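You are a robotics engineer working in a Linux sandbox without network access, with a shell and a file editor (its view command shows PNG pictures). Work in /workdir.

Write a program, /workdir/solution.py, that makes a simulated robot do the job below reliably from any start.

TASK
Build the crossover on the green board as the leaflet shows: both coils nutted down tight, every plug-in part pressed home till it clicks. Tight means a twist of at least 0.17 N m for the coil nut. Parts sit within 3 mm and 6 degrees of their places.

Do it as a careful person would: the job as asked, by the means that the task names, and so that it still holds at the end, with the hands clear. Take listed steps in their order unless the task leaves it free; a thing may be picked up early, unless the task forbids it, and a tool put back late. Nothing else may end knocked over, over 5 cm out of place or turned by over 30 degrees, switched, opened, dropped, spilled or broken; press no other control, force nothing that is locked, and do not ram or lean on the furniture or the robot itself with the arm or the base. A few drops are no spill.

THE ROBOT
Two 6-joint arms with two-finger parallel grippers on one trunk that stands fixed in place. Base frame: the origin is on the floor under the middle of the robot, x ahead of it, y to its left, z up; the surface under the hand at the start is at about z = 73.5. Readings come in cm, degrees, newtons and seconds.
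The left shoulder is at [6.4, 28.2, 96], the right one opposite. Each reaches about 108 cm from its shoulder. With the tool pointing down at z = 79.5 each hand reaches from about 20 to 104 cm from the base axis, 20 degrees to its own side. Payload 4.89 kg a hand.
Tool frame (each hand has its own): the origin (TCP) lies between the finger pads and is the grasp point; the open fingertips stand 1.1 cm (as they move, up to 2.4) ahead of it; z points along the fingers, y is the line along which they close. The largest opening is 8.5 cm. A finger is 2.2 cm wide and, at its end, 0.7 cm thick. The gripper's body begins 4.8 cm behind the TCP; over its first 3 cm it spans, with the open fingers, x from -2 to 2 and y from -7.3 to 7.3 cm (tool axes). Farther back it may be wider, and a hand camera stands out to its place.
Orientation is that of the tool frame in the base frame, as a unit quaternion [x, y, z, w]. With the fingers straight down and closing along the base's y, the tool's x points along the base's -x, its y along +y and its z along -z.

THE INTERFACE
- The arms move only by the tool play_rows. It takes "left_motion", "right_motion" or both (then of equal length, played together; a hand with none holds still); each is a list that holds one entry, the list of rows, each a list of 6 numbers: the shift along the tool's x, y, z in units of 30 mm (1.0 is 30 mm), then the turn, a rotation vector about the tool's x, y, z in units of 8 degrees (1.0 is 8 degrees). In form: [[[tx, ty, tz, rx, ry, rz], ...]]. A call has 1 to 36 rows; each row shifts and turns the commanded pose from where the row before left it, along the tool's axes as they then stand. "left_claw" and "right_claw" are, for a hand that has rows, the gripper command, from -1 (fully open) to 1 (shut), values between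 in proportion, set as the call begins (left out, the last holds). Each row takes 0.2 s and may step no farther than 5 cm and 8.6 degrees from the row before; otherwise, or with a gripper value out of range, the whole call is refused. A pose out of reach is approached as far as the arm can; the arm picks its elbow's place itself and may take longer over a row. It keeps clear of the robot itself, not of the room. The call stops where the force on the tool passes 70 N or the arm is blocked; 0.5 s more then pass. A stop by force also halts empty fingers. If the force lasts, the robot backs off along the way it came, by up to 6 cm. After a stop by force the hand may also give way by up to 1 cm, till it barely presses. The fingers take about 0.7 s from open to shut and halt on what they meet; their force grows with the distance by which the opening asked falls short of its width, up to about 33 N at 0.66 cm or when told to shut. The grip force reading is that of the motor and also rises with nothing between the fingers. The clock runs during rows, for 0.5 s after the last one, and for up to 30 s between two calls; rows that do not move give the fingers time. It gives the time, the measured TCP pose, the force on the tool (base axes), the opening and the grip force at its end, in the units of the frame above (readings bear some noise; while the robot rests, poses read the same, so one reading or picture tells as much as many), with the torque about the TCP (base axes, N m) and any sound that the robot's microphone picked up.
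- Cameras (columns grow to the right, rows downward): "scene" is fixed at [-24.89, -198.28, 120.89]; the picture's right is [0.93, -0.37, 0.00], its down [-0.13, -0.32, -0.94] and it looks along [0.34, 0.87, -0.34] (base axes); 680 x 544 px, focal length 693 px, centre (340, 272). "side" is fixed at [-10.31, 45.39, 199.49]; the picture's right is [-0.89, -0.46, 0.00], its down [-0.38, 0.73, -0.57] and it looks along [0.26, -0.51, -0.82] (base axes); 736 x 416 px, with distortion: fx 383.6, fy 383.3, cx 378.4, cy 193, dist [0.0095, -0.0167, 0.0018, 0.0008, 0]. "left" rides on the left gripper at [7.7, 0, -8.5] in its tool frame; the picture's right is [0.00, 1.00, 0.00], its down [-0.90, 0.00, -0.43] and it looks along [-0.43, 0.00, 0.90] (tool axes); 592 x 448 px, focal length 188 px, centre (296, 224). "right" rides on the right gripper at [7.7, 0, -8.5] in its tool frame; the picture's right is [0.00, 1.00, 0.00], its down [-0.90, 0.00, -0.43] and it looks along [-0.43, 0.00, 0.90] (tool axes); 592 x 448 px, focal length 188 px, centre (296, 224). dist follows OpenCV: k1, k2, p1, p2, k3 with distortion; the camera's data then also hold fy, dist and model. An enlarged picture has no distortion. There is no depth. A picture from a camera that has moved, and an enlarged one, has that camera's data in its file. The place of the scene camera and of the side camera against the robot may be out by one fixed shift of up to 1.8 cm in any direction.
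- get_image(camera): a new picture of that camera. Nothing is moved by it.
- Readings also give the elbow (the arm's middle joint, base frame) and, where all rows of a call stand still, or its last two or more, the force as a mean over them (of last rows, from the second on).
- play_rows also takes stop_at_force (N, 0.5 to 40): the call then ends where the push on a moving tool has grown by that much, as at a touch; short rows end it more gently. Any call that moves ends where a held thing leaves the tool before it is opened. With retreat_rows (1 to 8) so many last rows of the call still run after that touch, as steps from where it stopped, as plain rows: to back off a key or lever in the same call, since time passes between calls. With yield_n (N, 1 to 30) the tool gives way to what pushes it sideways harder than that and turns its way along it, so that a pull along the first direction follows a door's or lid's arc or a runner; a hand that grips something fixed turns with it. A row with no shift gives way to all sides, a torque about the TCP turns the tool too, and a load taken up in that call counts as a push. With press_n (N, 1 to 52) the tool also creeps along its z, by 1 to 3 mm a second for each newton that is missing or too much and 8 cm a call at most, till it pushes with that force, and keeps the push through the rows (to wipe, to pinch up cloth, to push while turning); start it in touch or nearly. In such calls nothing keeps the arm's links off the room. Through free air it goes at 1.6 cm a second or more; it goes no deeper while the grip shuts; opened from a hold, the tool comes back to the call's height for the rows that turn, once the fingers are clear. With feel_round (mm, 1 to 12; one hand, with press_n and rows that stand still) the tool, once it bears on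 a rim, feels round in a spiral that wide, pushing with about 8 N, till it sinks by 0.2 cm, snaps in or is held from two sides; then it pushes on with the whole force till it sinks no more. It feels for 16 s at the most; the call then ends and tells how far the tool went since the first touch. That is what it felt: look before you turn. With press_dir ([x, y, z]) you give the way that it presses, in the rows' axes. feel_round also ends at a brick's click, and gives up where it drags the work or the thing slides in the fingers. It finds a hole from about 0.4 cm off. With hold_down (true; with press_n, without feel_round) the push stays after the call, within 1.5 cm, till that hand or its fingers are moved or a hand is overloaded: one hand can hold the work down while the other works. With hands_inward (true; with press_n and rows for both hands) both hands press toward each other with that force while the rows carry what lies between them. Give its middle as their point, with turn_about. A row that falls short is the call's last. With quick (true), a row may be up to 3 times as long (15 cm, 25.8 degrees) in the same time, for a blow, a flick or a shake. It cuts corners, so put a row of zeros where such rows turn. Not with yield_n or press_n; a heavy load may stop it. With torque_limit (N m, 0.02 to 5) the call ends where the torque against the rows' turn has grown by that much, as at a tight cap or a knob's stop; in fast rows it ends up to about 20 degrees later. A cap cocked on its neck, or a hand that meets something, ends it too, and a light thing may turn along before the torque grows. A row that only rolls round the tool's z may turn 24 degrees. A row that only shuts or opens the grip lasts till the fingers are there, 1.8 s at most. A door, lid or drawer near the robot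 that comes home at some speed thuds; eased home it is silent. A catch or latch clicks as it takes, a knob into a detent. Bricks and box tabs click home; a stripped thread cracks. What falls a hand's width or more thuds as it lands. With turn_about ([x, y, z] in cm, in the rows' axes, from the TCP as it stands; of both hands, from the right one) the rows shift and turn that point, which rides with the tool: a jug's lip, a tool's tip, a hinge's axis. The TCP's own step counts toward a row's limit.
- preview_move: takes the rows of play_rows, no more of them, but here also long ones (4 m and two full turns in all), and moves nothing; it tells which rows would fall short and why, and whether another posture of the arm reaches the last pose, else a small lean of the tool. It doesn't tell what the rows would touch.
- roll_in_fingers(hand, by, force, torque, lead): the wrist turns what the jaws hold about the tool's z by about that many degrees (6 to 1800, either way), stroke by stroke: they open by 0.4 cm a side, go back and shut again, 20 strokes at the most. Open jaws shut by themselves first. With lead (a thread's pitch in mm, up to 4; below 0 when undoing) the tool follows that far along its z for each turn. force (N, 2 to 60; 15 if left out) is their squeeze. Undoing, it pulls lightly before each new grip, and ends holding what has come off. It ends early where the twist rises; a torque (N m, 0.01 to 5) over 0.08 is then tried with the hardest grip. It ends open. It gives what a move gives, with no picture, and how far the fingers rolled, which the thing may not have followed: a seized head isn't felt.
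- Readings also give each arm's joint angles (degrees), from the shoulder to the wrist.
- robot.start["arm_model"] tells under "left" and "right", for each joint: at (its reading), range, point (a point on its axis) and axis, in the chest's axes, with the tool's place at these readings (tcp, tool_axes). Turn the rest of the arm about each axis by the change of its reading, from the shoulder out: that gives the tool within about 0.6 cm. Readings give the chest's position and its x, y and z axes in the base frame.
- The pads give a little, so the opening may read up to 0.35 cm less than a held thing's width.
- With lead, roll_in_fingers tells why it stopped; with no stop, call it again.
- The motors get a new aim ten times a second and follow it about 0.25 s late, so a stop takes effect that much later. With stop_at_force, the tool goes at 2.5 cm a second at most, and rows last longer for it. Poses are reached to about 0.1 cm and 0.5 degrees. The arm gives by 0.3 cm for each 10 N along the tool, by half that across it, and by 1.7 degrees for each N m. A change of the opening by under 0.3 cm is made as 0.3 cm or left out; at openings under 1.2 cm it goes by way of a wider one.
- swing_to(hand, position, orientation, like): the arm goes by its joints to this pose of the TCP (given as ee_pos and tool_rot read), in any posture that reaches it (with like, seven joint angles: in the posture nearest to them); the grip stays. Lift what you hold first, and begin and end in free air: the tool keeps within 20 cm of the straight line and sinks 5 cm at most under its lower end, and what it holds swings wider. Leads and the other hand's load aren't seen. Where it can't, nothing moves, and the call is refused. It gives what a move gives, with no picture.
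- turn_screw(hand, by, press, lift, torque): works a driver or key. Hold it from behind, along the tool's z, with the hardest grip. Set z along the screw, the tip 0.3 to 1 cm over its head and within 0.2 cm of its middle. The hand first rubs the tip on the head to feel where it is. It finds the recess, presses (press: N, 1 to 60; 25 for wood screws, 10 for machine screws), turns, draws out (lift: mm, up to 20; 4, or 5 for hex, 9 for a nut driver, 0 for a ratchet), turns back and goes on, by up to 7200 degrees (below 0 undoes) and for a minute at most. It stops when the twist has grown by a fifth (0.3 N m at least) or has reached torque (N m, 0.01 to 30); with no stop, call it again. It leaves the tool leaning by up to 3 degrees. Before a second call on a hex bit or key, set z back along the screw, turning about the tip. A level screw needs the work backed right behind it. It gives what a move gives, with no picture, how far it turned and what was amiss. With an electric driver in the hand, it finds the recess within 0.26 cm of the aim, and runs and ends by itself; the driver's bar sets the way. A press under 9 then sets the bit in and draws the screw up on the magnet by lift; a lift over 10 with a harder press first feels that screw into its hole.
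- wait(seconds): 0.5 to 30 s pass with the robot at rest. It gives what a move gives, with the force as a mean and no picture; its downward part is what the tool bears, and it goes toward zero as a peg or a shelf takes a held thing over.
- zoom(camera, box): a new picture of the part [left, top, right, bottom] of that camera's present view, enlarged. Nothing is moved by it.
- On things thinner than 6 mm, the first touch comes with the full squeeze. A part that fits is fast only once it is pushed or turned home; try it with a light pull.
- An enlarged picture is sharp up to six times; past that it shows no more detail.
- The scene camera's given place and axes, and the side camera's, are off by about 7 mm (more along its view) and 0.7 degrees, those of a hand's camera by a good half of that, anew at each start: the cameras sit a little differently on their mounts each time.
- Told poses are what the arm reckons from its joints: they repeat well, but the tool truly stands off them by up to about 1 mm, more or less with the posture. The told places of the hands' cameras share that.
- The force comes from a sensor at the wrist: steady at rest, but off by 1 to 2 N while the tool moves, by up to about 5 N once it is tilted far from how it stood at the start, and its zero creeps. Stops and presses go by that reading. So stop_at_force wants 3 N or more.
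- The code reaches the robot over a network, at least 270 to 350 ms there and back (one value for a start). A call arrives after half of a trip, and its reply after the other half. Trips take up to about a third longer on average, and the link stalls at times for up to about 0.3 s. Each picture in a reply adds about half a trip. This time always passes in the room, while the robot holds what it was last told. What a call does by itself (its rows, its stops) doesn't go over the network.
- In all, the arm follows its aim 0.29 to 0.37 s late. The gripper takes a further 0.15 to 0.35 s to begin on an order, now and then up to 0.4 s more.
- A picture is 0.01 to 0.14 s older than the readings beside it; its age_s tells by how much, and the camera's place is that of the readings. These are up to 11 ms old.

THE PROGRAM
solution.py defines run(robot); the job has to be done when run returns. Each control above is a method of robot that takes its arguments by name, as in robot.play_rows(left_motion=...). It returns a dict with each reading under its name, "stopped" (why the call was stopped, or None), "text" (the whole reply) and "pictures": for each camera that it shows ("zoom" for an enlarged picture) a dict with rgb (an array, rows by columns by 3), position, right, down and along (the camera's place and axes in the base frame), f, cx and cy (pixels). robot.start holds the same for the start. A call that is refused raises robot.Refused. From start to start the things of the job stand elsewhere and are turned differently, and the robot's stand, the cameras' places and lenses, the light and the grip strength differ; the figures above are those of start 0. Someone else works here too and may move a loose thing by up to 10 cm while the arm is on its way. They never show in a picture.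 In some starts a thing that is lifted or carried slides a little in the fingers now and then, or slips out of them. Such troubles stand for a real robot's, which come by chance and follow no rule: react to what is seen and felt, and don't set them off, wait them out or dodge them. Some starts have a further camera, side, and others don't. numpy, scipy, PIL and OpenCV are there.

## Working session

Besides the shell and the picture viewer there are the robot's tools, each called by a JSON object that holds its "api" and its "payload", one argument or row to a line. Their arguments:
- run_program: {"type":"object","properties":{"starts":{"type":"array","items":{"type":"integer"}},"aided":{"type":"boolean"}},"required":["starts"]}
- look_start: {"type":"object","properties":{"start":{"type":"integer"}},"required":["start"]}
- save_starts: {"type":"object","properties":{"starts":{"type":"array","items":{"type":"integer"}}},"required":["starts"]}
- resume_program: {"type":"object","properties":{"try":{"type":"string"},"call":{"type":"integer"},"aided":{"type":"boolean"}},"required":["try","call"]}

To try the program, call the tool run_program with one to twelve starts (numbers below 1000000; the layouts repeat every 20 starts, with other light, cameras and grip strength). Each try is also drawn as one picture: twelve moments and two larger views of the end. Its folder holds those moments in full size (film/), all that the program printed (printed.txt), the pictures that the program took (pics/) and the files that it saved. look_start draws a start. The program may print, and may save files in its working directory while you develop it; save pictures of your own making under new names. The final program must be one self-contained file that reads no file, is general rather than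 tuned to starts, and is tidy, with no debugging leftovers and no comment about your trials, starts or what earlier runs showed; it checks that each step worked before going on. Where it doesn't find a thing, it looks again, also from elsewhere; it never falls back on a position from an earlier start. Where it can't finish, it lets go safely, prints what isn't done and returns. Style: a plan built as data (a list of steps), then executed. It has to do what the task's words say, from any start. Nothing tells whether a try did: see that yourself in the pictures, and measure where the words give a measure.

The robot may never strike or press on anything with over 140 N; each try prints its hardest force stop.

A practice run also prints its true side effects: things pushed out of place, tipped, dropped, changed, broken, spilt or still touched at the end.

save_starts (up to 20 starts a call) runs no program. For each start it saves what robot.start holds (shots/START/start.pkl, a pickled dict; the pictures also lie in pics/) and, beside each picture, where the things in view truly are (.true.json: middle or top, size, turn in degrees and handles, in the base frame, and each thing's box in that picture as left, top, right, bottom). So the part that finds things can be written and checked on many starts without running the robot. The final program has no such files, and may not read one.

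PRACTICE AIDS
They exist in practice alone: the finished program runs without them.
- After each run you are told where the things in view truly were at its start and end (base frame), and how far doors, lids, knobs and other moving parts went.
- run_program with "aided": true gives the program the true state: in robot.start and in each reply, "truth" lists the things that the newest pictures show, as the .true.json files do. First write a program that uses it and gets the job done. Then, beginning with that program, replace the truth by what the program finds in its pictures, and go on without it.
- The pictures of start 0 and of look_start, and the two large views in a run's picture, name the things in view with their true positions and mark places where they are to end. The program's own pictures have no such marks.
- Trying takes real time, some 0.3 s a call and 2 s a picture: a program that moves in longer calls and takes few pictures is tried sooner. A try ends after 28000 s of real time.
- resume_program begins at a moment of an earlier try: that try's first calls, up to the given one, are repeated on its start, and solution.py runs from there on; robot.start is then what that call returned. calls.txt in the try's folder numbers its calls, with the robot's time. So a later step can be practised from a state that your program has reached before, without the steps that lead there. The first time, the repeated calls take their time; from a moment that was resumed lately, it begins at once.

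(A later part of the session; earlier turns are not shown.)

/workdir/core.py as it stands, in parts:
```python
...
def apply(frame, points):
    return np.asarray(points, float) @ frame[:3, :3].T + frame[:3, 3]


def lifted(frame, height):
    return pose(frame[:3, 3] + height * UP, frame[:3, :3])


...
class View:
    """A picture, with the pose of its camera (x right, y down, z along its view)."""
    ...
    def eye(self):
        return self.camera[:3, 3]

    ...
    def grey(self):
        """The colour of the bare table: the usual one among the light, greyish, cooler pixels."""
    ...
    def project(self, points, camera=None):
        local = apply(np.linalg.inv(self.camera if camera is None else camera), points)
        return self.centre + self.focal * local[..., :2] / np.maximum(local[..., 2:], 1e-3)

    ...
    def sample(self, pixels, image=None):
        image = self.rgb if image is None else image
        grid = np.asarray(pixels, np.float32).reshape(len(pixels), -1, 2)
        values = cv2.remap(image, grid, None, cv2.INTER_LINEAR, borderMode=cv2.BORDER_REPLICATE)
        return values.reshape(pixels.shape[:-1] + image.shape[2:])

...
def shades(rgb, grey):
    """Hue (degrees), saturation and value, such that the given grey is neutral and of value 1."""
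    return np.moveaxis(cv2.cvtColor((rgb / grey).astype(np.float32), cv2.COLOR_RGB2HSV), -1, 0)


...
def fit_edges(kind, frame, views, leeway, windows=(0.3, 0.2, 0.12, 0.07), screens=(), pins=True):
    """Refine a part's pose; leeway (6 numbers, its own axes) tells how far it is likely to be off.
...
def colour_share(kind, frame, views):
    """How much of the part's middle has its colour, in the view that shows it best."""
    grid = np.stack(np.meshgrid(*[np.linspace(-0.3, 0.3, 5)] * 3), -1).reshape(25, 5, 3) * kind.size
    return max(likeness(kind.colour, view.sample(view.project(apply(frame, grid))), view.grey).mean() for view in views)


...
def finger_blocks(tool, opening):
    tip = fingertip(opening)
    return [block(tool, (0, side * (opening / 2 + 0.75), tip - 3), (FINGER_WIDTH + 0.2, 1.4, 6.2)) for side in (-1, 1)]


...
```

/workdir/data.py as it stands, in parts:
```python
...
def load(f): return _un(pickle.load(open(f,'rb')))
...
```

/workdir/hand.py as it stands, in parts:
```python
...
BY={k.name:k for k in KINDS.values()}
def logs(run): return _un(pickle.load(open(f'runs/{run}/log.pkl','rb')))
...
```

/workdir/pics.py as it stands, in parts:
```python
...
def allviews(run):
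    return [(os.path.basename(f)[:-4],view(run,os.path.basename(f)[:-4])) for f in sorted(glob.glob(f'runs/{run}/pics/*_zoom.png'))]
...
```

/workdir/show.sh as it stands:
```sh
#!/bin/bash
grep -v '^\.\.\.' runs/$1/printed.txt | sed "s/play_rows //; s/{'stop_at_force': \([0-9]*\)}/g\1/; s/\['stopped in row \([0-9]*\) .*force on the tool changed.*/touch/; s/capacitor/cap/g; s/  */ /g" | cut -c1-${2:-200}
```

```bash
cd /workdir && ./show.sh 012_start3 260 | head -130
```

```text
['stopped', 'text', 'time_s', 'left_ee_pos', 'left_tool_rot', 'left_wrist_force', 'left_torque', 'left_gripper_width', 'left_grasp_force', 'left_joint angles', 'left_elbow', 'right_ee_pos', 'right_tool_rot', 'right_wrist_force', 'right_torque', 'right_gripper_
['stopped', 'text', 'time_s', 'left_ee_pos', 'left_tool_rot', 'left_wrist_force', 'left_torque', 'left_gripper_width', 'left_grasp_force', 'left_joint angles', 'left_elbow', 'right_ee_pos', 'right_tool_rot', 'right_wrist_force', 'right_torque', 'right_gripper_
zoom ['stopped', 'text', '1.02 times; it has an f, cx and cy of its own', 'truth', 'pictures']
 cal [14, 14, 14, 13, 13, 12, 13, 14] [ 0.25 -0.34 -0.01] [ 0.01 -0.08 0.4 ] [62.5 2. 75.11] 0.03 0.54
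 cal [14, 14, 14, 13, 10, 12, 12, 13] [-0.07 0.04 1.88] [ 0.08 0.37 -0.21] [62.5 1.98 75.06] 0.05 0.76
 #40 search ['link plug', 'link plug', 'large cap', 'medium cap', 'small cap', 'resistor', 'resistor', 'coil nut', 'coil nut', 'small coil', 'large coil']
 #48 locate small cap [ 45.67 -34.2 74.18] mark 0.87 err [ 0.06 0.01 -0.02] yaw 1 tilt 91/90
 #54 locate link plug [ 51.21 -19.52 74.09] mark 0.85 err [ 0.04 -0.02 -0. ] yaw 0 tilt 91/90
 #60 locate resistor [ 71.83 -33.22 74.12] mark 0.76 err [-0.01 -0.03 0.02] yaw 0 tilt 91/90
 #66 locate resistor [ 46.11 -18.58 74.11] mark 0.89 err [ 0.02 -0.06 0.01] yaw 0 tilt 90/90
 #72 locate medium cap [ 60.33 -16.31 75.02] mark 0.94 err [-0.01 -0.07 -0. ] yaw -0 tilt 162/162
 #80 locate link plug [73.16 -9.68 74.09] mark 0.94 err [-0.01 0.02 0.01] yaw 1 tilt 92/90
 #86 locate large cap [45.47 -9.21 74.64] mark 0.87 err [ 0.02 0.02 -0.06] yaw -0 tilt 90/90
 #95 locate large coil [50.2 19.4 74.86] mark 0.96 err [-0. 0. -0.04] yaw 0 tilt 0/0
 #101 locate coil nut [51.42 10.34 74.35] mark 0.92 err [0.02 0.04 0.05] yaw 0 tilt 0/0
 #107 locate coil nut [69.8 32.61 74.37] mark 0.89 err [0. 0.01 0.07] yaw 0 tilt 1/0
 #115 locate small coil [52.65 36.77 74.47] mark 0.97 err [ 0.05 -0.03 -0.03] yaw 0 tilt 0/0
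#115 STEP large coil L1 try 0 t=215.4 cpu=49 real=310
 #115 pick left large coil [50.2 19.4 74.86] w 5.4 open 6.6 yaw/lean 0.0 [-0. -0. 0.]
 #126 in hand left views 1 rim 0.90 at [-0.01 0.02 1.1 ] before err [ 0.08 -0.06 -0.02] yaw 0 tilt 0/0 | fit err [ 0.07 -0.04 -0.03] yaw 0 tilt 0/0
 #128 left {'stop_at_force': 4.5} [65.69, 11.33, 77.54] F [0.3, -0.2, -1.7] w 5.25 touch
 #128 lower_in left -0.06
 #131 proud 0.0 err [-0. 0.01 0.01] yaw 0 tilt 0/0
#131 STEP small coil L2 try 0 t=244.4 cpu=49 real=336
 #131 pick left small coil [52.65 36.77 74.47] w 4.0 open 5.2 yaw/lean 0.0 [-0. -0. 0.]
 #143 in hand left views 1 rim 0.89 at [0.01 0.01 1.51] before err [ 0.06 -0.05 -0.02] yaw 0 tilt 1/1 | fit err [ 0.06 -0.03 -0.09] yaw 0 tilt 1/1
 #145 left {'stop_at_force': 4.5} [65.92, -7.99, 77.55] F [0.3, -0.5, 1.3] w 3.96 touch
 #145 lower_in left 0.01
 #148 proud 0.0 err [0.01 0.01 0.01] yaw 0 tilt 0/0
#148 STEP coil nut L1 try 0 t=276.4 cpu=50 real=362
 #148 pick left coil nut [69.8 32.61 74.37] w 2.43 open 3.6 yaw/lean -0.0 [-1. 0. 0.]
 #160 in hand left views 1 rim 0.93 at [0.01 0.03 1.82] before err [-0.02 -0.03 0.01] yaw 0 tilt 0/1 | fit err [0.03 0. 0.04] yaw 0 tilt 0/1
 #162 left {'stop_at_force': 4.5} [65.74, 11.28, 81.21] F [-0.3, -0.6, 0.4] w 2.48 touch
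 #162 lower_in left 0.61
 #164 proud 0.62 err [-0. 0.01 -0.54] yaw 0 tilt 0/0
 #169 roll_in_fingers left {'by': 720.0, 'force': 20, 'torque': 0.26, 'lead': np.float64(1.0)} [65.71, 11.29, 81.13] F [0.3, -0.3, 0.0] w 3.74 ['fingers rolled: 720.0', 'strokes: 6']
 #170 proud 0.45 err [-0. 0.01 -0.34] yaw 0 tilt 0/0
 #172 roll_in_fingers left {'by': 720.0, 'force': 20, 'torque': 0.26, 'lead': np.float64(1.0)} [65.71, 11.29, 80.97] F [0.3, -0.4, -0.1] w 3.63 ['fingers rolled: 720.0', 'strokes: 6']
 #173 proud 0.26 err [-0. 0.01 -0.24] yaw 0 tilt 0/0
 #175 roll_in_fingers left {'by': 720.0, 'force': 20, 'torque': 0.26, 'lead': np.float64(1.0)} [65.73, 11.26, 80.74] F [-0.6, -0.7, -0.3] w 3.51 ['fingers rolled: 720.0', 'strokes: 6']
 #176 proud 0.07 err [-0. 0.01 -0.04] yaw 0 tilt 0/0
 #180 roll_in_fingers left {'by': 720.0, 'force': 20, 'torque': 0.26, 'lead': np.float64(1.0)} [65.73, 11.26, 80.68] F [0.1, -0.6, 0.0] w 3.51 ['fingers rolled: 19.0', 'strokes: 2', 'stopped: the twist at the wrist rose to the torque asked for']
 #181 proud 0.03 err [-0. 0.01 0.06] yaw 0 tilt 0/0
 #183 proud None err [-0. 0.01 0.06] yaw 0 tilt 0/0
 #183 try_step FAILED: it is not seen in its seat
The coil nut for L1: it is not seen in its seat.
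#184 STEP coil nut L1 try 1 t=493.1 cpu=50 real=652
 #187 proud 0.07 err [-0. 0.01 0.06] yaw 0 tilt 0/0
 #188 proud 0.09 err [-0. 0.01 0.06] yaw 0 tilt 0/0
 #193 roll_in_fingers left {'by': 720.0, 'force': 20, 'torque': 0.26, 'lead': np.float64(1.0)} [65.76, 11.22, 80.76] F [0.4, -0.3, 0.4] w 3.74 ['fingers rolled: 34.0', 'strokes: 2', 'stopped: the twist at the wrist rose to the torque asked for']
 #194 proud 0.04 err [-0. 0.01 0.06] yaw 0 tilt 0/0
 #196 proud None err [-0. 0.01 0.06] yaw 0 tilt 0/0
 #196 try_step FAILED: it is not seen in its seat
The coil nut for L1: it is not seen in its seat.
#197 STEP coil nut L1 try 2 t=524.1 cpu=51 real=692
 #200 proud 0.08 err [-0. 0.01 0.06] yaw 0 tilt 0/0
 #201 proud 0.09 err [-0. 0.01 0.06] yaw 0 tilt 0/0
 #203 roll_in_fingers left {'by': 720.0, 'force': 20, 'torque': 0.26, 'lead': np.float64(1.0)} [65.76, 11.28, 80.75] F [-0.2, -0.5, -0.3] w 3.55 ['fingers rolled: 0.0', 'strokes: 2', 'stopped: the twist at the wrist rose to the torque asked for']
 #204 proud 0.06 err [-0. 0.01 0.06] yaw 0 tilt 0/0
 #206 proud 0.07 err [-0. 0.01 0.06] yaw 0 tilt 0/0
#206 STEP coil nut L2 try 0 t=546.2 cpu=51 real=718
 #206 pick left coil nut [51.42 10.34 74.35] w 2.43 open 3.6 yaw/lean 0.0 [-0. -0. 0.]
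 #218 in hand left views 1 rim 0.94 at [-0.02 0.03 1.72] before err [-0.06 0.02 -0.03] yaw 0 tilt 0/1 | fit err [-0.05 0.05 -0.01] yaw 0 tilt 0/1
 #223 left {'stop_at_force': 4.5} [65.9, -8.01, 80.26] F [-0.2, -0.4, 0.5] w 2.48 touch
 #223 lower_in left 0.57
 #225 proud 0.62 err [ 0.01 0.01 -0.54] yaw 0 tilt 0/0
 #228 roll_in_fingers left {'by': 720.0, 'force': 20, 'torque': 0.26, 'lead': np.float64(1.0)} [65.82, -8.02, 80.29] F [0.3, 0.0, 0.2] w 3.77 ['fingers rolled: 720.0', 'strokes: 5']
 #229 proud 0.45 err [ 0.01 0.01 -0.34] yaw 0 tilt 0/0
 #230 left {'left_claw': 0.19294117647058817} [65.79, -8.14, 80.28] F [0.3, -0.4, 0.0] w 3.48 ['left hand out of reach, approached as far as the arm can: row 4 (row 4: joint 6 at its end (1 is at the shoulder); short by 0.1 cm and 6.0 degrees)']
 #231 left {'left_claw': 0.19294117647058817} [65.79, -8.14, 80.28] F [0.3, -0.4, 0.1] w 3.48 ['left hand out of reach, approached as far as the arm can: row 1 (row 1: joint 6 at its end (1 is at the shoulder); short by 0.1 cm and 8.0 degrees)']
 #232 left {'left_claw': 0.19294117647058817} [65.72, -8.26, 80.29] F [0.0, -0.5, 0.4] w 3.48 ['left hand out of reach, approached as far as the arm can: row 1 (row 1: joint 6 at its end (1 is at the shoulder); short by 0.1 cm and 8.0 degrees)']
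 #233 left {'left_claw': 0.19294117647058817} [65.61, -8.33, 80.29] F [0.0, -0.4, 0.0] w 3.48 ['left hand out of reach, approached as far as the arm can: row 1 (row 1: joint 6 at its end (1 is at the shoulder); short by 0.1 cm and 8.0 degrees)']
 #233 try_step FAILED: the left arm does not reach [65.9 -8. 80.3]
The coil nut for L2: the left arm does not reach [65.9 -8. 80.3].
#234 STEP coil nut L2 try 1 t=629.8 cpu=52 real=825
 #235 proud 0.49 err [ 0.01 0.01 -0.34] yaw 0 tilt 0/0
 #236 proud 0.49 err [ 0.01 0.01 -0.34] yaw 0 tilt 0/0
 #237 left {'left_claw': 0.19294117647058817} [65.65, -8.48, 84.27] F [0.0, -0.4, -0.5] w 3.48 ['left hand out of reach, approached as far as the arm can: row 1 (row 1: joint 6 at its end (1 is at the shoulder); short by 0.2 cm and 8.0 degrees)']
 #238 left {'left_claw': 0.19294117647058817} [65.53, -8.52, 84.29] F [0.0, -0.4, -0.1] w 3.48 ['left hand out of reach, approached as far as the arm can: row 1 (row 1: joint 6 at its end (1 is at the shoulder); short by 0.2 cm and 8.0 degrees)']
 #239 left {'left_claw': 0.19294117647058817} [65.54, -8.62, 84.18] F [0.1, -0.4, 0.4] w 3.48 ['left hand out of reach, approached as far as the arm can: row 1 (row 1: joint 6 at its end (1 is at the shoulder); short by 0.2 cm and 8.0 degrees)']
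 #240 left {'left_claw': 0.19294117647058817} [65.44, -8.63, 84.17] F [0.3, 0.0, 0.3] w 3.48 ['left hand out of reach, approached as far as the arm can: row 1 (row 1: joint 6 at its end (1 is at the shoulder); short by 0.2 cm and 8.0 degrees)']
 #240 try_step FAILED: the left arm does not reach [65.9 -8. 80.3]
The coil nut for L2: the left arm does not reach [65.9 -8. 80.3].
#241 STEP coil nut L2 try 2 t=637.6 cpu=52 real=837
 #242 left {'left_claw': 0.14588235294117646} [65.39, -8.76, 88.16] F [0.1, -0.2, -0.2] w 3.48 ['left hand out of reach, approached as far as the arm can: row 1 (row 1: joint 6 at its end (1 is at the shoulder); short by 0.1 cm and 8.0 degrees)']
 #243 left {'left_claw': 0.14588235294117646} [65.42, -8.87, 88.17] F [0.1, -0.5, -0.4] w 3.48 ['left hand out of reach, approached as far as the arm can: row 1 (row 1: joint 6 at its end (1 is at the shoulder); short by 0.1 cm and 8.0 degrees)']
 #244 left {'left_claw': 0.14588235294117646} [65.3, -8.89, 88.19] F [0.1, -0.2, 0.0] w 3.48 ['left hand out of reach, approached as far as the arm can: row 1 (row 1: joint 6 at its end (1 is at the shoulder); short by 0.1 cm and 8.0 degrees)']
 #245 left {'left_claw': 0.14588235294117646} [65.36, -9.03, 88.18] F [-0.6, -0.1, -0.1] w 3.48 ['left hand out of reach, approached as far as the arm can: row 1 (row 1: joint 6 at its end (1 is at the shoulder); short by 0.2 cm and 8.0 degrees)']
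 #245 stands_proud FAILED: the left arm does not reach [65.9 -8. 86.5]
 #245 try_step FAILED: the left arm does not reach [65.9 -8. 86.5]
The coil nut for L2: the left arm does not reach [65.9 -8. 86.5].
#246 STEP coil nut L2 try 3 t=644.4 cpu=52 real=845
 #247 left {'left_claw': 0.14588235294117646} [65.28, -9.11, 92.19] F [-0.5, -0.3, 0.0] w 3.48 ['left hand out of reach, approached as far as the arm can: row 1 (row 1: joint 6 at its end (1 is at the shoulder); short by 0.3 cm and 8.0 degrees)']
 #248 left {'left_claw': 0.14588235294117646} [65.2, -9.17, 92.22] F [-0.4, -0.3, 0.1] w 3.48 ['left hand out of reach, approached as far as the arm can: row 1 (row 1: joint 6 at its end (1 is at the shoulder); short by 0.3 cm and 8.0 degrees)']
 #249 left {'left_claw': 0.14588235294117646} [65.13, -9.27, 92.13] F [-0.4, -0.2, -0.2] w 3.48 ['left hand out of reach, approached as far as the arm can: row 1 (row 1: joint 6 at its end (1 is at the shoulder); short by 0.3 cm and 8.0 degrees)']
 #250 left {'left_claw': 0.14588235294117646} [65.13, -9.27, 92.14] F [0.1, -0.6, 0.0] w 3.48 ['left hand out of reach, approached as far as the arm can: row 1 (row 1: joint 6 at its end (1 is at the shoulder); short by 0.3 cm and 8.0 degrees)']
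 #250 stands_proud FAILED: the left arm does not reach [65.9 -8. 86.5]
 #250 try_step FAILED: the left arm does not reach [65.9 -8. 86.5]
The coil nut for L2: the left arm does not reach [65.9 -8. 86.5].
#250 STEP coil nut L2 try 4 t=649.1 cpu=52 real=852
 #251 left {'left_claw': 0.14588235294117646} [65.07, -9.4, 92.12] F [0.2, 0.1, 0.3] w 3.48 ['left hand out of reach, approached as far as the arm can: row 1 (row 1: joint 6 at its end (1 is at the shoulder); short by 0.3 cm and 8.0 degrees)']
 #252 left {'left_claw': 0.14588235294117646} [65.07, -9.4, 92.11] F [0.1, 0.2, 0.3] w 3.48 ['left hand out of reach, approached as far as the arm can: row 1 (row 1: joint 6 at its end (1 is at the shoulder); short by 0.3 cm and 8.0 degrees)']
 #253 left {'left_claw': 0.14588235294117646} [65.0, -9.51, 92.06] F [0.3, -0.3, 0.1] w 3.48 ['left hand out of reach, approached as far as the arm can: row 1 (row 1: joint 6 at its end (1 is at the shoulder); short by 0.3 cm and 8.0 degrees)']
 #254 left {'left_claw': 0.14588235294117646} [65.0, -9.5, 92.06] F [0.2, 0.0, 0.2] w 3.48 ['left hand out of reach, approached as far as the arm can: row 1 (row 1: joint 6 at its end (1 is at the shoulder); short by 0.3 cm and 8.0 degrees)']
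 #254 stands_proud FAILED: the left arm does not reach [65.9 -8. 86.5]
 #254 try_step FAILED: the left arm does not reach [65.9 -8. 86.5]
The coil nut for L2: the left arm does not reach [65.9 -8. 86.5].
#254 STEP coil nut L2 try 5 t=653.8 cpu=52 real=858
 #255 left {'left_claw': 0.14588235294117646} [64.94, -9.67, 92.06] F [-0.2, 0.2, 0.2] w 3.48 ['left hand out of reach, approached as far as the arm can: row 1 (row 1: joint 6 at its end (1 is at the shoulder); short by 0.3 cm and 8.0 degrees)']
 #256 left {'left_claw': 0.14588235294117646} [64.84, -9.68, 91.96] F [0.3, -0.3, -0.1] w 3.48 ['left hand out of reach, approached as far as the arm can: row 1 (row 1: joint 6 at its end (1 is at the shoulder); short by 0.3 cm and 8.0 degrees)']
 #257 left {'left_claw': 0.14588235294117646} [64.85, -9.69, 91.96] F [0.0, -0.5, 0.1] w 3.48 ['left hand out of reach, approached as far as the arm can: row 1 (row 1: joint 6 at its end (1 is at the shoulder); short by 0.3 cm and 8.0 degrees)']
 #258 left {'left_claw': 0.14588235294117646} [64.78, -9.84, 91.99] F [-0.2, -0.7, -0.1] w 3.48 ['left hand out of reach, approached as far as the arm can: row 1 (row 1: joint 6 at its end (1 is at the shoulder); short by 0.3 cm and 8.0 degrees)']
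 #258 stands_proud FAILED: the left arm does not reach [65.9 -8. 86.5]
 #258 try_step FAILED: the left arm does not reach [65.9 -8. 86.5]
The coil nut for L2: the left arm does not reach [65.9 -8. 86.5].
#258 STEP coil nut L2 try 6 t=658.6 cpu=52 real=865
 #259 left {'left_claw': 0.14588235294117646} [64.79, -9.83, 91.98] F [-0.1, -0.6, -0.2] w 3.48 ['left hand out of reach, approached as far as the arm can: row 1 (row 1: joint 6 at its end (1 is at the shoulder); short by 0.3 cm and 8.0 degrees)']
 #260 left {'left_claw': 0.14588235294117646} [64.75, -9.99, 91.98] F [-0.4, -0.1, 0.2] w 3.48 ['left hand out of reach, approached as far as the arm can: row 1 (row 1: joint 6 at its end (1 is at the shoulder); short by 0.3 cm and 8.0 degrees)']
 #261 left {'left_claw': 0.14588235294117646} [64.75, -9.97, 91.99] F [-0.2, 0.0, 0.1] w 3.48 ['left hand out of reach, approached as far as the arm can: row 1 (row 1: joint 6 at its end (1 is at the shoulder); short by 0.3 cm and 8.0 degrees)']
 #262 left {'left_claw': 0.14588235294117646} [64.65, -10.01, 91.88] F [-0.2, -0.1, 0.1] w 3.48 ['left hand out of reach, approached as far as the arm can: row 1 (row 1: joint 6 at its end (1 is at the shoulder); short by 0.3 cm and 8.0 degrees)']
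 #262 stands_proud FAILED: the left arm does not reach [65.9 -8. 86.5]
 #262 try_step FAILED: the left arm does not reach [65.9 -8. 86.5]
The coil nut for L2: the left arm does not reach [65.9 -8. 86.5].
#262 STEP coil nut L2 try 7 t=663.4 cpu=52 real=871
 #263 left {'left_claw': 0.14588235294117646} [64.58, -10.12, 91.9] F [0.4, 0.0, 0.3] w 3.48 ['left hand out of reach, approached as far as the arm can: row 1 (row 1: joint 6 at its end (1 is at the shoulder); short by 0.3 cm and 8.0 degrees)']
 #264 left {'left_claw': 0.14588235294117646} [64.57, -10.15, 91.9] F [0.0, 0.1, 0.3] w 3.48 ['left hand out of reach, approached as far as the arm can: row 1 (row 1: joint 6 at its end (1 is at the shoulder); short by 0.3 cm and 8.0 degrees)']
 #265 left {'left_claw': 0.14588235294117646} [64.53, -10.26, 91.82] F [0.1, 0.1, 0.2] w 3.48 ['left hand out of reach, approached as far as the arm can: row 1 (row 1: joint 6 at its end (1 is at the shoulder); short by 0.3 cm and 7.0 degrees)']
 #266 left {'left_claw': 0.14588235294117646} [64.54, -10.25, 91.83] F [-0.1, -0.1, 0.3] w 3.48 ['left hand out of reach, approached as far as the arm can: row 1 (row 1: joint 6 at its end (1 is at the shoulder); short by 0.3 cm and 7.0 degrees)']
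 #266 stands_proud FAILED: the left arm does not reach [65.9 -8. 86.5]
 #266 try_step FAILED: the left arm does not reach [65.9 -8. 86.5]
```

View /workdir/runs/012_start3/film.png

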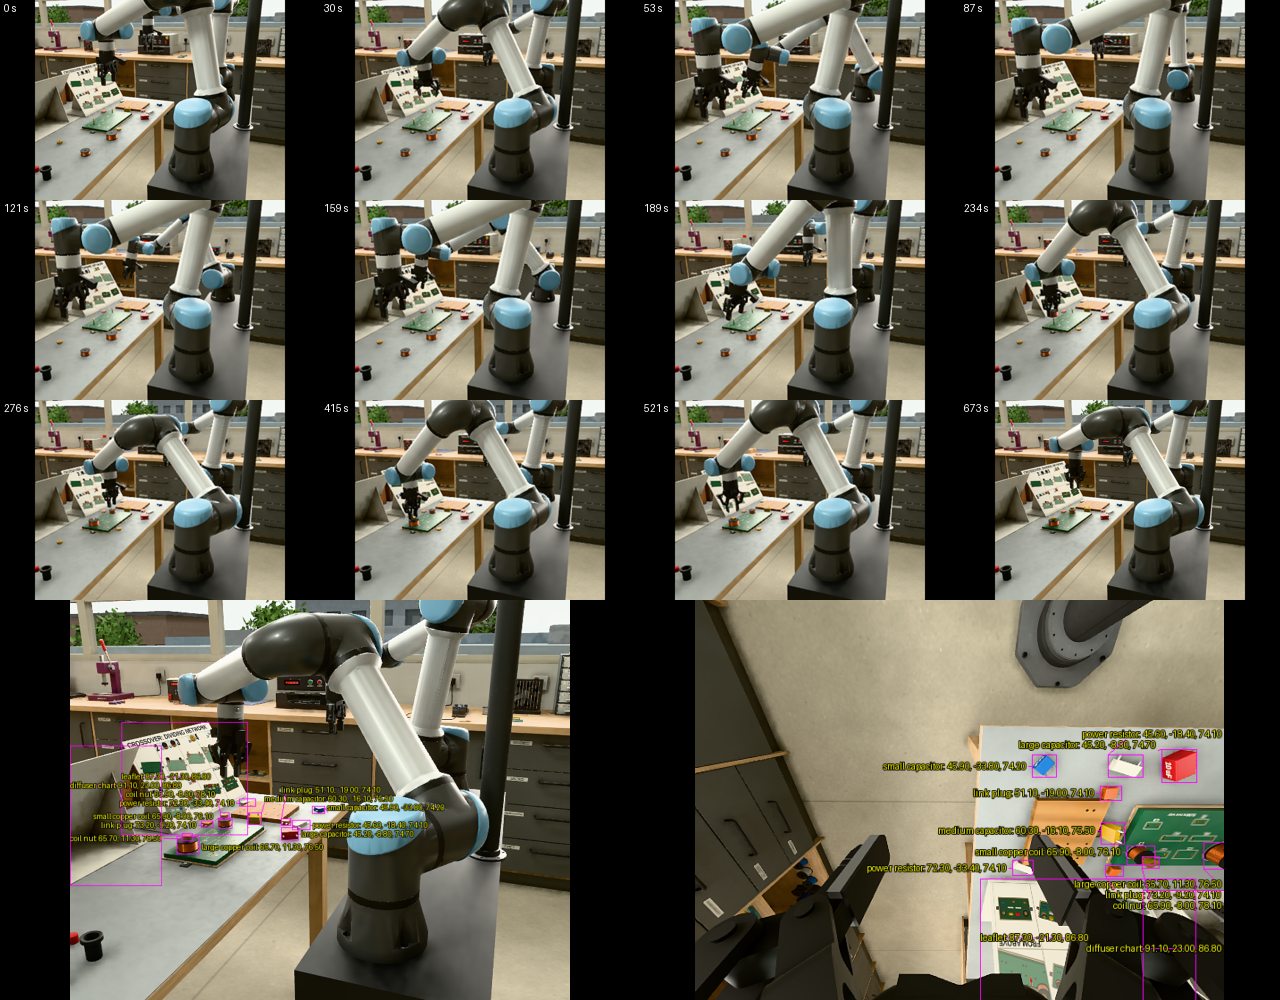

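```bash
cd /workdir && ls runs/012_start3 | head; sed -n '160,235p' runs/012_start3/calls.txt | cut -c1-220; python - <<'E'
import pickle
s=pickle.load(open('shots/3/start.pkl','rb'))
import pprint
pprint.pprint(s['arm_model']['left'])
print(s['left_joint angles'], s['left_tool_rot'], s['right_joint angles'])
E
```

```text
calls.txt
film
film.png
log.pkl
pics
printed.txt
solution.py
160 297.4 s zoom
161 299.5 s play_rows
162 301.7 s play_rows
163 303.3 s play_rows
164 303.7 s zoom
165 305.3 s play_rows
166 306.7 s play_rows
167 308.0 s play_rows
168 309.3 s play_rows
169 361.3 s roll_in_fingers
170 361.6 s zoom
171 363.2 s play_rows
172 415.5 s roll_in_fingers
173 415.8 s zoom
174 418.0 s play_rows
175 469.5 s roll_in_fingers
176 469.9 s zoom
177 471.5 s play_rows
178 473.1 s play_rows
179 474.4 s play_rows
180 487.9 s roll_in_fingers
181 488.4 s zoom
182 490.4 s play_rows
183 490.7 s zoom
184 493.1 s play_rows
185 495.2 s play_rows
186 496.7 s play_rows
187 497.0 s zoom
188 497.6 s zoom
189 500.1 s play_rows
190 501.5 s play_rows
191 502.9 s play_rows
192 504.2 s play_rows
193 519.0 s roll_in_fingers
194 519.3 s zoom
195 521.3 s play_rows
196 521.7 s zoom
197 524.1 s play_rows
198 526.4 s play_rows
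199 527.8 s play_rows
200 528.1 s zoom
201 528.7 s zoom
202 531.1 s play_rows
203 543.8 s roll_in_fingers
204 544.2 s zoom
205 546.2 s play_rows
206 546.5 s zoom
207 548.1 s play_rows
208 550.1 s play_rows
209 551.6 s play_rows
210 552.0 s zoom
211 553.5 s play_rows
212 556.0 s play_rows
213 557.5 s play_rows
214 559.3 s play_rows
215 561.3 s play_rows
216 563.6 s play_rows
217 565.2 s play_rows
218 565.6 s zoom
219 567.5 s play_rows
220 568.9 s play_rows
221 570.2 s play_rows
222 571.6 s play_rows
223 573.8 s play_rows
224 575.3 s play_rows
225 575.7 s zoom
226 577.3 s play_rows
227 578.6 s play_rows
228 621.9 s roll_in_fingers
229 622.3 s zoom
230 624.2 s play_rows
231 625.4 s play_rows
232 626.6 s play_rows
233 627.9 s play_rows
234 629.8 s play_rows
235 630.2 s zoom
{'at': [18.92, 13.12, 0.0, 97.49, 110.64, 89.99, 18.92],
 'axis': [[0.0, 0.0, -1.0],
          [0.3243, 0.946, 0.0],
          [0.0, 0.0, 0.0],
          [0.3243, 0.946, 0.0],
          [-0.3243, -0.946, 0.0],
          [0.946, -0.3243, 0.0005],
          [-0.0005, 0.0003, 1.0]],
 'point': [[6.0, 42.0, 0.0],
           [1.53, 28.95, 0.0],
           [1.53, 28.95, 0.0],
           [14.9, 38.21, 41.39],
           [49.61, 26.31, 27.59],
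           [45.49, 14.3, 27.59],
           [54.95, 11.05, 17.6]],
 'range': [[-170.0, 170.0],
           [-95.0, 112.0],
           [0.0, 0.0],
           [2.0, 164.0],
           [-66.0, 273.0],
           [-170.0, 170.0],
           [-175.0, 175.0]],
 'slides': [False, False, False, False, False, False, False],
 'tcp': [54.96, 11.05, 3.39],
 'tool_axes': [[-1.0, 0.0, -0.0005],
               [0.0, 1.0, -0.0003],
               [0.0005, -0.0003, -1.0]]}
[18.9, 13.1, 0.0, 97.5, 110.6, 90.0, 18.9] [0.0, 1.0, 0.0, 0.0] [-14.2, -1.6, 0.0, 98.2, 96.6, 90.0, -14.1]
```

```bash
cd /workdir && cat pics.py; ls runs/012_start3/pics | tail -30; cat runs/012_start3/pics/$(ls runs/012_start3/pics | grep json | tail -12 | head -1) | head -c 800
```

```text
from data import *
import json
def view(run,name,side=None):
    j=json.load(open(f'runs/{run}/pics/{name}.json')); j['rgb']=cv2.imread(f'runs/{run}/pics/{name}.png')[...,::-1]
    return View(j,Arm.told_camera(j))
def allviews(run):
    return [(os.path.basename(f)[:-4],view(run,os.path.basename(f)[:-4])) for f in sorted(glob.glob(f'runs/{run}/pics/*_zoom.png'))]
def surveys(run): return [(n,v) for n,v in allviews(run) if v.eye[2]>107 and v.focal>250]
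216_zoom.json
216_zoom.png
221_zoom.json
221_zoom.png
222_zoom.json
222_zoom.png
228_zoom.json
228_zoom.png
231_zoom.json
231_zoom.png
235_zoom.json
235_zoom.png
236_zoom.json
236_zoom.png
239_zoom.json
239_zoom.png
241_zoom.json
241_zoom.png
246_zoom.json
246_zoom.png
254_zoom.json
254_zoom.png
261_zoom.json
261_zoom.png
266_zoom.json
266_zoom.png
272_zoom.json
272_zoom.png
273_zoom.json
273_zoom.png
{"position": [60.41, 16.53, 89.22], "right": [0.7003, 0.7139, 0.0035], "down": [0.6446, -0.6344, 0.4268], "along": [0.307, -0.2966, -0.9043], "f": 834.6, "cx": 311.5, "cy": 48.5, "age_s": 0.028}
```

```bash
cd /workdir && cat data.py hand.py | head -80; python - <<'E'
import pickle, numpy as np, cv2
L=pickle.load(open('runs/012_start3/log.pkl','rb'))['log']
ims=[]
for e in L:
    if e[0]=='proud' and e[1]=='coil nut':
        t=[t for t in e[7] if t['name']=='coil nut']
        t=min(t,key=lambda t:np.linalg.norm(np.array(t['centre'])-e[3][:3,3]))
        print(e[6], t, e[4][:3,3].round(2), e[5])
        ims.append(e[2]['rgb'])
ims=ims[4:12]
cv2.imwrite('v/a.png',np.vstack([np.hstack([cv2.resize(i,None,fx=.6,fy=.6) for i in ims[k:k+4]]) for k in (0,4)])[...,::-1])
E
```

```text
import pickle,glob,os
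from core import *
def _un(o):
    if isinstance(o,dict) and '_v' in o:
        v=View.__new__(View); v.__dict__.update({k:x for k,x in o.items() if k!='_v'}); v.rgb=v.rgb.astype(np.float32); return v
    if isinstance(o,dict): return {k:_un(v) for k,v in o.items()}
    if isinstance(o,(list,tuple)): return [_un(v) for v in o]
    return o
def load(f): return _un(pickle.load(open(f,'rb')))
def files(): return sorted(glob.glob('/workdir/runs/*/data.pkl'),key=lambda f:int(f.split('start')[1].split('/')[0]))
def num(f): return int(f.split('start')[1].split('/')[0])
def sheet(ims,cols,sc=1,name='v/a.png'):
    o=[cv2.resize(np.clip(i,0,255).astype(np.uint8),None,fx=sc,fy=sc,interpolation=cv2.INTER_AREA) for i in ims]
    while len(o)%cols: o.append(np.zeros_like(o[0]))
    cv2.imwrite(name,np.vstack([np.hstack(o[i:i+cols]) for i in range(0,len(o),cols)])[:,:,::-1])
KINDS={'large copper coil':LARGE_COIL,'small copper coil':SMALL_COIL,'coil nut':NUT,'power resistor':RESISTOR,'large capacitor':LARGE_CAPACITOR,'medium capacitor':MEDIUM_CAPACITOR,'small capacitor':SMALL_CAPACITOR,'link plug':LINK}
def true_frames(t):
    k=KINDS[t['name']]
    out=[]
    for sg in ((1,-1) if k.pitch else (1,)):
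        Rm=turn('z',t['yaw'])@turn('x',sg*t['tilt'])
        out.append(pose(np.array(t['centre'])+(Rm[:,2]*PIN_LENGTH/2 if k.pitch else 0),Rm))
    return k,out
def draw(view,kind,frame,im=None):
    im=view.rgb.copy() if im is None else im
    P,_,S=(round_edges if kind.bore else box_edges)(kind,apply(np.linalg.inv(frame),view.eye))
    for p,s in zip(view.project(apply(frame,P)),S):
        cv2.circle(im,tuple(int(round(x*8)) for x in p),14,[(255,0,255),(0,255,255),(0,200,0)][s],-1,cv2.LINE_AA,3)
    return im
from data import *
import sys
from data import _un
BY={k.name:k for k in KINDS.values()}
def logs(run): return _un(pickle.load(open(f'runs/{run}/log.pkl','rb')))
if __name__=='__main__':
    ims=[]
    for run in sys.argv[1:]:
      for e in logs(run)['log']:
        if e[0]=='hand':
            _,side,kn,v,tool,held,op,truth,n=e
            im=draw(v,BY[kn],tool@held); cv2.putText(im,f'{n} {side}',(5,25),0,.8,(255,0,0),2); ims.append(im)
    sheet(ims,3,.75)
0.6171155489054314 {'name': 'coil nut', 'centre': [65.7, 11.3, 79.1], 'size': [2.5, 2.5, 1.3], 'yaw': -81.0, 'tilt': 0, 'foot_top_z': [78.5, 79.8]} [65.74 11.28 81.21] 3.44
0.45416026661439446 {'name': 'coil nut', 'centre': [65.7, 11.3, 78.9], 'size': [2.5, 2.5, 1.3], 'yaw': -77.0, 'tilt': 0, 'foot_top_z': [78.3, 79.6]} [65.71 11.29 81.13] 3.74
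0.2561937982760156 {'name': 'coil nut', 'centre': [65.7, 11.3, 78.8], 'size': [2.5, 2.5, 1.3], 'yaw': -68.0, 'tilt': 0, 'foot_top_z': [78.1, 79.4]} [65.71 11.29 80.97] 3.63
0.0686190255774477 {'name': 'coil nut', 'centre': [65.7, 11.3, 78.6], 'size': [2.5, 2.5, 1.3], 'yaw': -68.0, 'tilt': 0, 'foot_top_z': [77.9, 79.2]} [65.73 11.26 80.74] 3.51
0.026132933366668 {'name': 'coil nut', 'centre': [65.7, 11.3, 78.5], 'size': [2.5, 2.5, 1.3], 'yaw': -101.0, 'tilt': 0, 'foot_top_z': [77.9, 79.2]} [65.73 11.26 80.68] 3.51
None {'name': 'coil nut', 'centre': [65.7, 11.3, 78.5], 'size': [2.5, 2.5, 1.3], 'yaw': -101.0, 'tilt': 0, 'foot_top_z': [77.9, 79.2]} [65.72 11.28 84.69] 3.51
0.0733272158228857 {'name': 'coil nut', 'centre': [65.7, 11.3, 78.5], 'size': [2.5, 2.5, 1.3], 'yaw': -101.0, 'tilt': 0, 'foot_top_z': [77.9, 79.2]} [65.65 11.26 85.44] 3.51
0.08810745611023663 {'name': 'coil nut', 'centre': [65.7, 11.3, 78.5], 'size': [2.5, 2.5, 1.3], 'yaw': -101.0, 'tilt': 0, 'foot_top_z': [77.9, 79.2]} [65.65 11.26 85.44] 3.51
0.03620260582663093 {'name': 'coil nut', 'centre': [65.7, 11.3, 78.5], 'size': [2.5, 2.5, 1.3], 'yaw': -113.0, 'tilt': 0, 'foot_top_z': [77.9, 79.2]} [65.76 11.22 80.76] 3.74
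None {'name': 'coil nut', 'centre': [65.7, 11.3, 78.5], 'size': [2.5, 2.5, 1.3], 'yaw': -113.0, 'tilt': 0, 'foot_top_z': [77.9, 79.2]} [65.74 11.2  84.71] 3.77
0.07875126819490674 {'name': 'coil nut', 'centre': [65.7, 11.3, 78.5], 'size': [2.5, 2.5, 1.3], 'yaw': -113.0, 'tilt': 0, 'foot_top_z': [77.9, 79.2]} [65.7  11.29 85.38] 3.74
0.0850175553030823 {'name': 'coil nut', 'centre': [65.7, 11.3, 78.5], 'size': [2.5, 2.5, 1.3], 'yaw': -113.0, 'tilt': 0, 'foot_top_z': [77.9, 79.2]} [65.7  11.29 85.38] 3.74
0.05671292169067499 {'name': 'coil nut', 'centre': [65.7, 11.3, 78.5], 'size': [2.5, 2.5, 1.3], 'yaw': -114.0, 'tilt': 0, 'foot_top_z': [77.9, 79.2]} [65.76 11.28 80.75] 3.55
0.06777170398565602 {'name': 'coil nut', 'centre': [65.7, 11.3, 78.5], 'size': [2.5, 2.5, 1.3], 'yaw': -114.0, 'tilt': 0, 'foot_top_z': [77.9, 79.2]} [65.69 11.3  84.72] 3.55
0.6198116769325708 {'name': 'coil nut', 'centre': [65.9, -8.0, 78.3], 'size': [2.5, 2.5, 1.3], 'yaw': -84.0, 'tilt': 0, 'foot_top_z': [77.7, 79.0]} [65.9  -8.01 80.27] 3.44
0.4543206876710144 {'name': 'coil nut', 'centre': [65.9, -8.0, 78.1], 'size': [2.5, 2.5, 1.3], 'yaw': -83.0, 'tilt': 0, 'foot_top_z': [77.5, 78.8]} [65.82 -8.02 80.29] 3.77
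0.4905442005021996 {'name': 'coil nut', 'centre': [65.9, -8.0, 78.1], 'size': [2.5, 2.5, 1.3], 'yaw': -83.0, 'tilt': 0, 'foot_top_z': [77.5, 78.8]} [65.63 -8.39 84.3 ] 3.48
0.48810940797822866 {'name': 'coil nut', 'centre': [65.9, -8.0, 78.1], 'size': [2.5, 2.5, 1.3], 'yaw': -83.0, 'tilt': 0, 'foot_top_z': [77.5, 78.8]} [65.63 -8.39 84.3 ] 3.48
```

View /workdir/v/a.png

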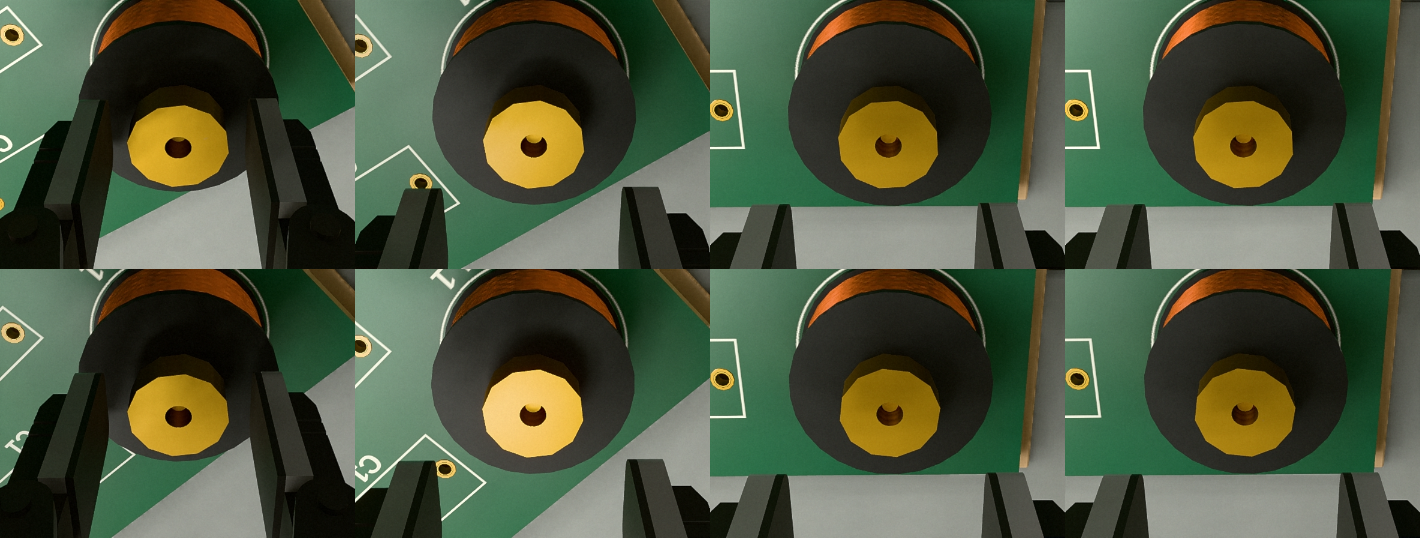

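```bash
cd /workdir && cat > t7.py <<'E'
from hand import *
for run in sys.argv[1:]:
  for e in logs(run)['log']:
    if e[0]=='proud':
        _,kn,v,seat,tool,op,r,truth=e
        kind=BY[kn]; views=[v]
        frame, rim, pins = max((fit_edges(kind, lifted(seat, rise), views, [0.06, 0.06, 0.4, 0.02, 0.03, 0.01],
                                   screens=finger_blocks(tool, op), pins=bool(kind.bore))
                         for rise in (0.0, 0.45, 0.9)), key=lambda fit: fit[1])
        px=v.sample(v.project(apply(frame,np.array([[[.6,.6,.4]]]))))
        print(kn,r and round(r,2),'rim %.2f pins %.2f col %.2f'%(rim,pins,colour_share(kind,frame,views)),v.grey,px[0,0],shades(px,v.grey)[:,0,0].round(2))
E
python t7.py 012_start3
```

```text
large coil 0.0 rim 0.93 pins 0.59 col 0.92 [151. 155. 146.] [20.34961  20.799805 15.755859] [58.72  0.2   0.13]
small coil 0.0 rim 0.90 pins 0.57 col 0.90 [137. 142. 132.] [21.682617 20.870117 15.463867] [43.52  0.26  0.16]
coil nut 0.62 rim 0.96 pins 0.99 col 0.92 [161. 165. 155.] [119.140625  88.265625   2.015625] [43.08  0.98  0.74]
coil nut 0.45 rim 0.95 pins 0.99 col 0.93 [149. 152. 143.] [114.25586    85.603516    5.1035156] [43.29  0.95  0.77]
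coil nut 0.26 rim 0.95 pins 0.99 col 0.93 [151. 154. 145.] [117.125      85.65039     4.6503906] [42.29  0.96  0.78]
coil nut 0.07 rim 0.94 pins 0.99 col 0.94 [147. 151. 142.] [105.29297    78.25391     2.2734375] [43.03  0.98  0.72]
coil nut 0.03 rim 0.93 pins 1.00 col 0.55 [107. 140. 114.] [187.15625 144.03125  22.15625] [32.2   0.89  1.75]
coil nut None rim 0.96 pins 0.96 col 0.31 [106. 135. 112.] [217.8711  171.90625  43.     ] [31.93  0.81  2.06]
coil nut 0.07 rim 0.95 pins 0.88 col 0.96 [150. 153. 144.] [137.02148   102.740234    6.8603516] [43.23  0.95  0.91]
coil nut 0.09 rim 0.96 pins 0.87 col 0.96 [157. 161. 152.] [141.51562  106.046875   5.046875] [43.23  0.96  0.9 ]
coil nut 0.04 rim 0.89 pins 1.00 col 0.61 [100. 129. 106.] [175.64648  137.30273   21.677734] [33.24  0.88  1.76]
coil nut None rim 0.94 pins 0.94 col 0.01 [116. 146. 122.] [249.41016 204.63672 106.47266] [24.84  0.59  2.15]
coil nut 0.08 rim 0.94 pins 0.88 col 0.96 [148. 152. 143.] [134.82031    99.125       4.8828125] [42.29  0.96  0.91]
coil nut 0.09 rim 0.94 pins 0.88 col 0.96 [144. 148. 139.] [129.75     98.3125    4.84375] [43.6   0.96  0.9 ]
coil nut 0.06 rim 0.95 pins 0.95 col 0.93 [158. 161. 152.] [115.65625   86.765625   1.359375] [43.98  0.99  0.73]
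coil nut 0.07 rim 0.95 pins 0.87 col 0.95 [140. 144. 135.] [128.75       95.92969     4.9296875] [42.78  0.96  0.92]
coil nut 0.62 rim 0.96 pins 0.99 col 0.88 [146. 150. 140.] [105.25   78.5     3.125] [43.03  0.97  0.72]
coil nut 0.45 rim 0.96 pins 0.99 col 0.89 [174. 176. 164.] [137.54688   105.44531     6.1015625] [44.76  0.95  0.79]
coil nut 0.49 rim 0.95 pins 0.98 col 0.92 [144. 147. 136.] [110.30859  85.625     4.40625] [44.99  0.96  0.77]
coil nut 0.49 rim 0.95 pins 0.98 col 0.92 [145. 147. 136.] [108.981445   83.393555    3.3310547] [44.79  0.97  0.75]
```

```bash
cd /workdir && cat > t8.py <<'E'
from pics import *
np.set_printoptions(precision=3,suppress=True,linewidth=200)
for n in range(20):
    s=pickle.load(open(f'shots/{n}/start.pkl','rb'))
    out=[]
    for side in ('left','right'):
        v=View(s['pictures'][side],np.eye(4)); out.append(v.grey/v.grey.mean()); out.append(round(float(v.grey.mean())))
    print(n,*out)
for run in sorted(os.listdir('runs')):
    if run[:3] in('008','009','010','011','012'):
        vs=allviews(run)
        g=np.array([v.grey/v.grey.mean() for n,v in vs])
        print(run,len(vs),'first',g[0],'med1-8',np.median(g[1:9],0),'G excess pct',np.percentile(g[:,1]-(g[:,0]+g[:,2])/2,[0,10,50,90,100]),'B/R',np.percentile(g[:,2]/g[:,0],[0,10,50,90,100]))
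E
python t8.py
```

```text
0 [0.965 1.023 1.012] 173 [0.939 1.019 1.042] 176
1 [0.98  1.004 1.016] 164 [0.956 0.998 1.046] 189
2 [1. 1. 1.] 199 [0.968 1.011 1.021] 189
3 [1.004 1.028 0.968] 168 [1.009 1.036 0.955] 186
4 [0.944 0.998 1.058] 166 [1.004 1.004 0.992] 176
5 [1.019 1.013 0.969] 160 [1.029 1.017 0.954] 160
6 [0.959 1.028 1.013] 130 [0.936 1.026 1.038] 156
7 [0.963 1.012 1.026] 143 [0.991 1.011 0.998] 149
8 [1.035 1.003 0.963] 125 [0.986 1.016 0.998] 171
9 [1.004 1.034 0.961] 164 [1.024 1.024 0.953] 169
10 [1.006 1.006 0.989] 174 [0.948 1.015 1.037] 178
11 [0.983 1.033 0.983] 161 [0.916 1.031 1.053] 183
12 [1.007 1.028 0.965] 143 [1.063 1.02  0.916] 164
13 [0.994 1.019 0.988] 161 [1.048 1.008 0.944] 173
14 [0.989 1.018 0.993] 203 [1.018 1.029 0.953] 185
15 [0.937 1.002 1.061] 153 [0.948 1.002 1.05 ] 166
16 [0.984 1.014 1.002] 169 [0.938 1.018 1.045] 187
17 [1.044 1.018 0.938] 190 [1.046 1.014 0.94 ] 189
18 [0.998 1.039 0.964] 146 [1.043 1.03  0.928] 156
19 [0.982 1.021 0.997] 204 [1.    1.021 0.979] 193
008_start10 25 first [1.006 1.006 0.988] med1-8 [0.955 1.067 0.98 ] G excess pct [0.    0.003 0.009 0.105 0.145] B/R [0.982 0.987 0.994 1.048 1.163]
008_start13 54 first [0.996 1.019 0.985] med1-8 [0.978 1.041 0.981] G excess pct [0.002 0.006 0.022 0.127 0.205] B/R [0.875 0.894 0.914 1.006 1.076]
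008_start15 54 first [0.933 1.002 1.065] med1-8 [0.888 1.055 1.06 ] G excess pct [-0.018 -0.006  0.007  0.085  0.117] B/R [1.115 1.126 1.151 1.192 1.226]
008_start16 54 first [0.983 1.011 1.006] med1-8 [0.934 1.071 0.994] G excess pct [0.004 0.009 0.021 0.115 0.165] B/R [1.013 1.023 1.141 1.18  1.205]
008_start18 3 first [1.002 1.035 0.963] med1-8 [0.956 1.095 0.949] G excess pct [0.052 0.069 0.136 0.147 0.15 ] B/R [0.961 0.967 0.993 0.993 0.993]
008_start2 54 first [0.997 1.002 1.002] med1-8 [0.942 1.086 0.975] G excess pct [-0.003  0.     0.011  0.141  0.206] B/R [0.994 1.001 1.077 1.103 1.139]
008_start3 31 first [1.    1.032 0.968] med1-8 [0.94  1.099 0.962] G excess pct [0.037 0.039 0.048 0.185 0.196] B/R [0.964 0.972 0.978 1.047 1.075]
008_start4 25 first [0.943 0.998 1.06 ] med1-8 [0.88  1.064 1.056] G excess pct [-0.015 -0.013 -0.003  0.116  0.13 ] B/R [1.119 1.123 1.138 1.207 1.22 ]
008_start6 1 first [0.961 1.023 1.016] med1-8 [nan nan nan] G excess pct [0.035 0.035 0.035 0.035 0.035] B/R [1.058 1.058 1.058 1.058 1.058]
008_start7 25 first [0.968 1.006 1.026] med1-8 [0.937 1.061 1.004] G excess pct [0.003 0.006 0.013 0.098 0.126] B/R [1.043 1.054 1.069 1.101 1.103]
008_start8 3 first [1.039 1.005 0.957] med1-8 [0.951 1.094 0.955] G excess pct [0.007 0.031 0.13  0.148 0.152] B/R [0.921 0.937 1.    1.007 1.009]
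008_start9 54 first [1.004 1.035 0.961] med1-8 [0.988 1.057 0.953] G excess pct [0.025 0.029 0.037 0.105 0.128] B/R [0.908 0.926 0.948 0.968 0.977]
009_start0 69 first [0.964 1.021 1.015] med1-8 [0.931 1.072 0.999] G excess pct [0.022 0.025 0.03  0.104 0.136] B/R [1.045 1.053 1.1   1.14  1.177]
010_start2 77 first [0.997 1.002 1.002] med1-8 [0.941 1.09  0.972] G excess pct [-0.006  0.001  0.012  0.169  0.235] B/R [1.005 1.034 1.085 1.109 1.148]
011_start3 119 first [1.004 1.03  0.965] med1-8 [0.942 1.096 0.965] G excess pct [0.034 0.041 0.046 0.184 0.273] B/R [0.94  0.965 0.994 1.038 1.094]
012_start3 84 first [1.004 1.03  0.965] med1-8 [0.943 1.097 0.963] G excess pct [0.038 0.04  0.045 0.185 0.245] B/R [0.938 0.96  0.977 1.048 1.101]
numpy/_core/fromnumeric.py:3860: RuntimeWarning: Mean of empty slice.
  return _methods._mean(a, axis=axis, dtype=dtype,
numpy/_core/_methods.py:136: RuntimeWarning: invalid value encountered in divide
  ret = um.true_divide(
```

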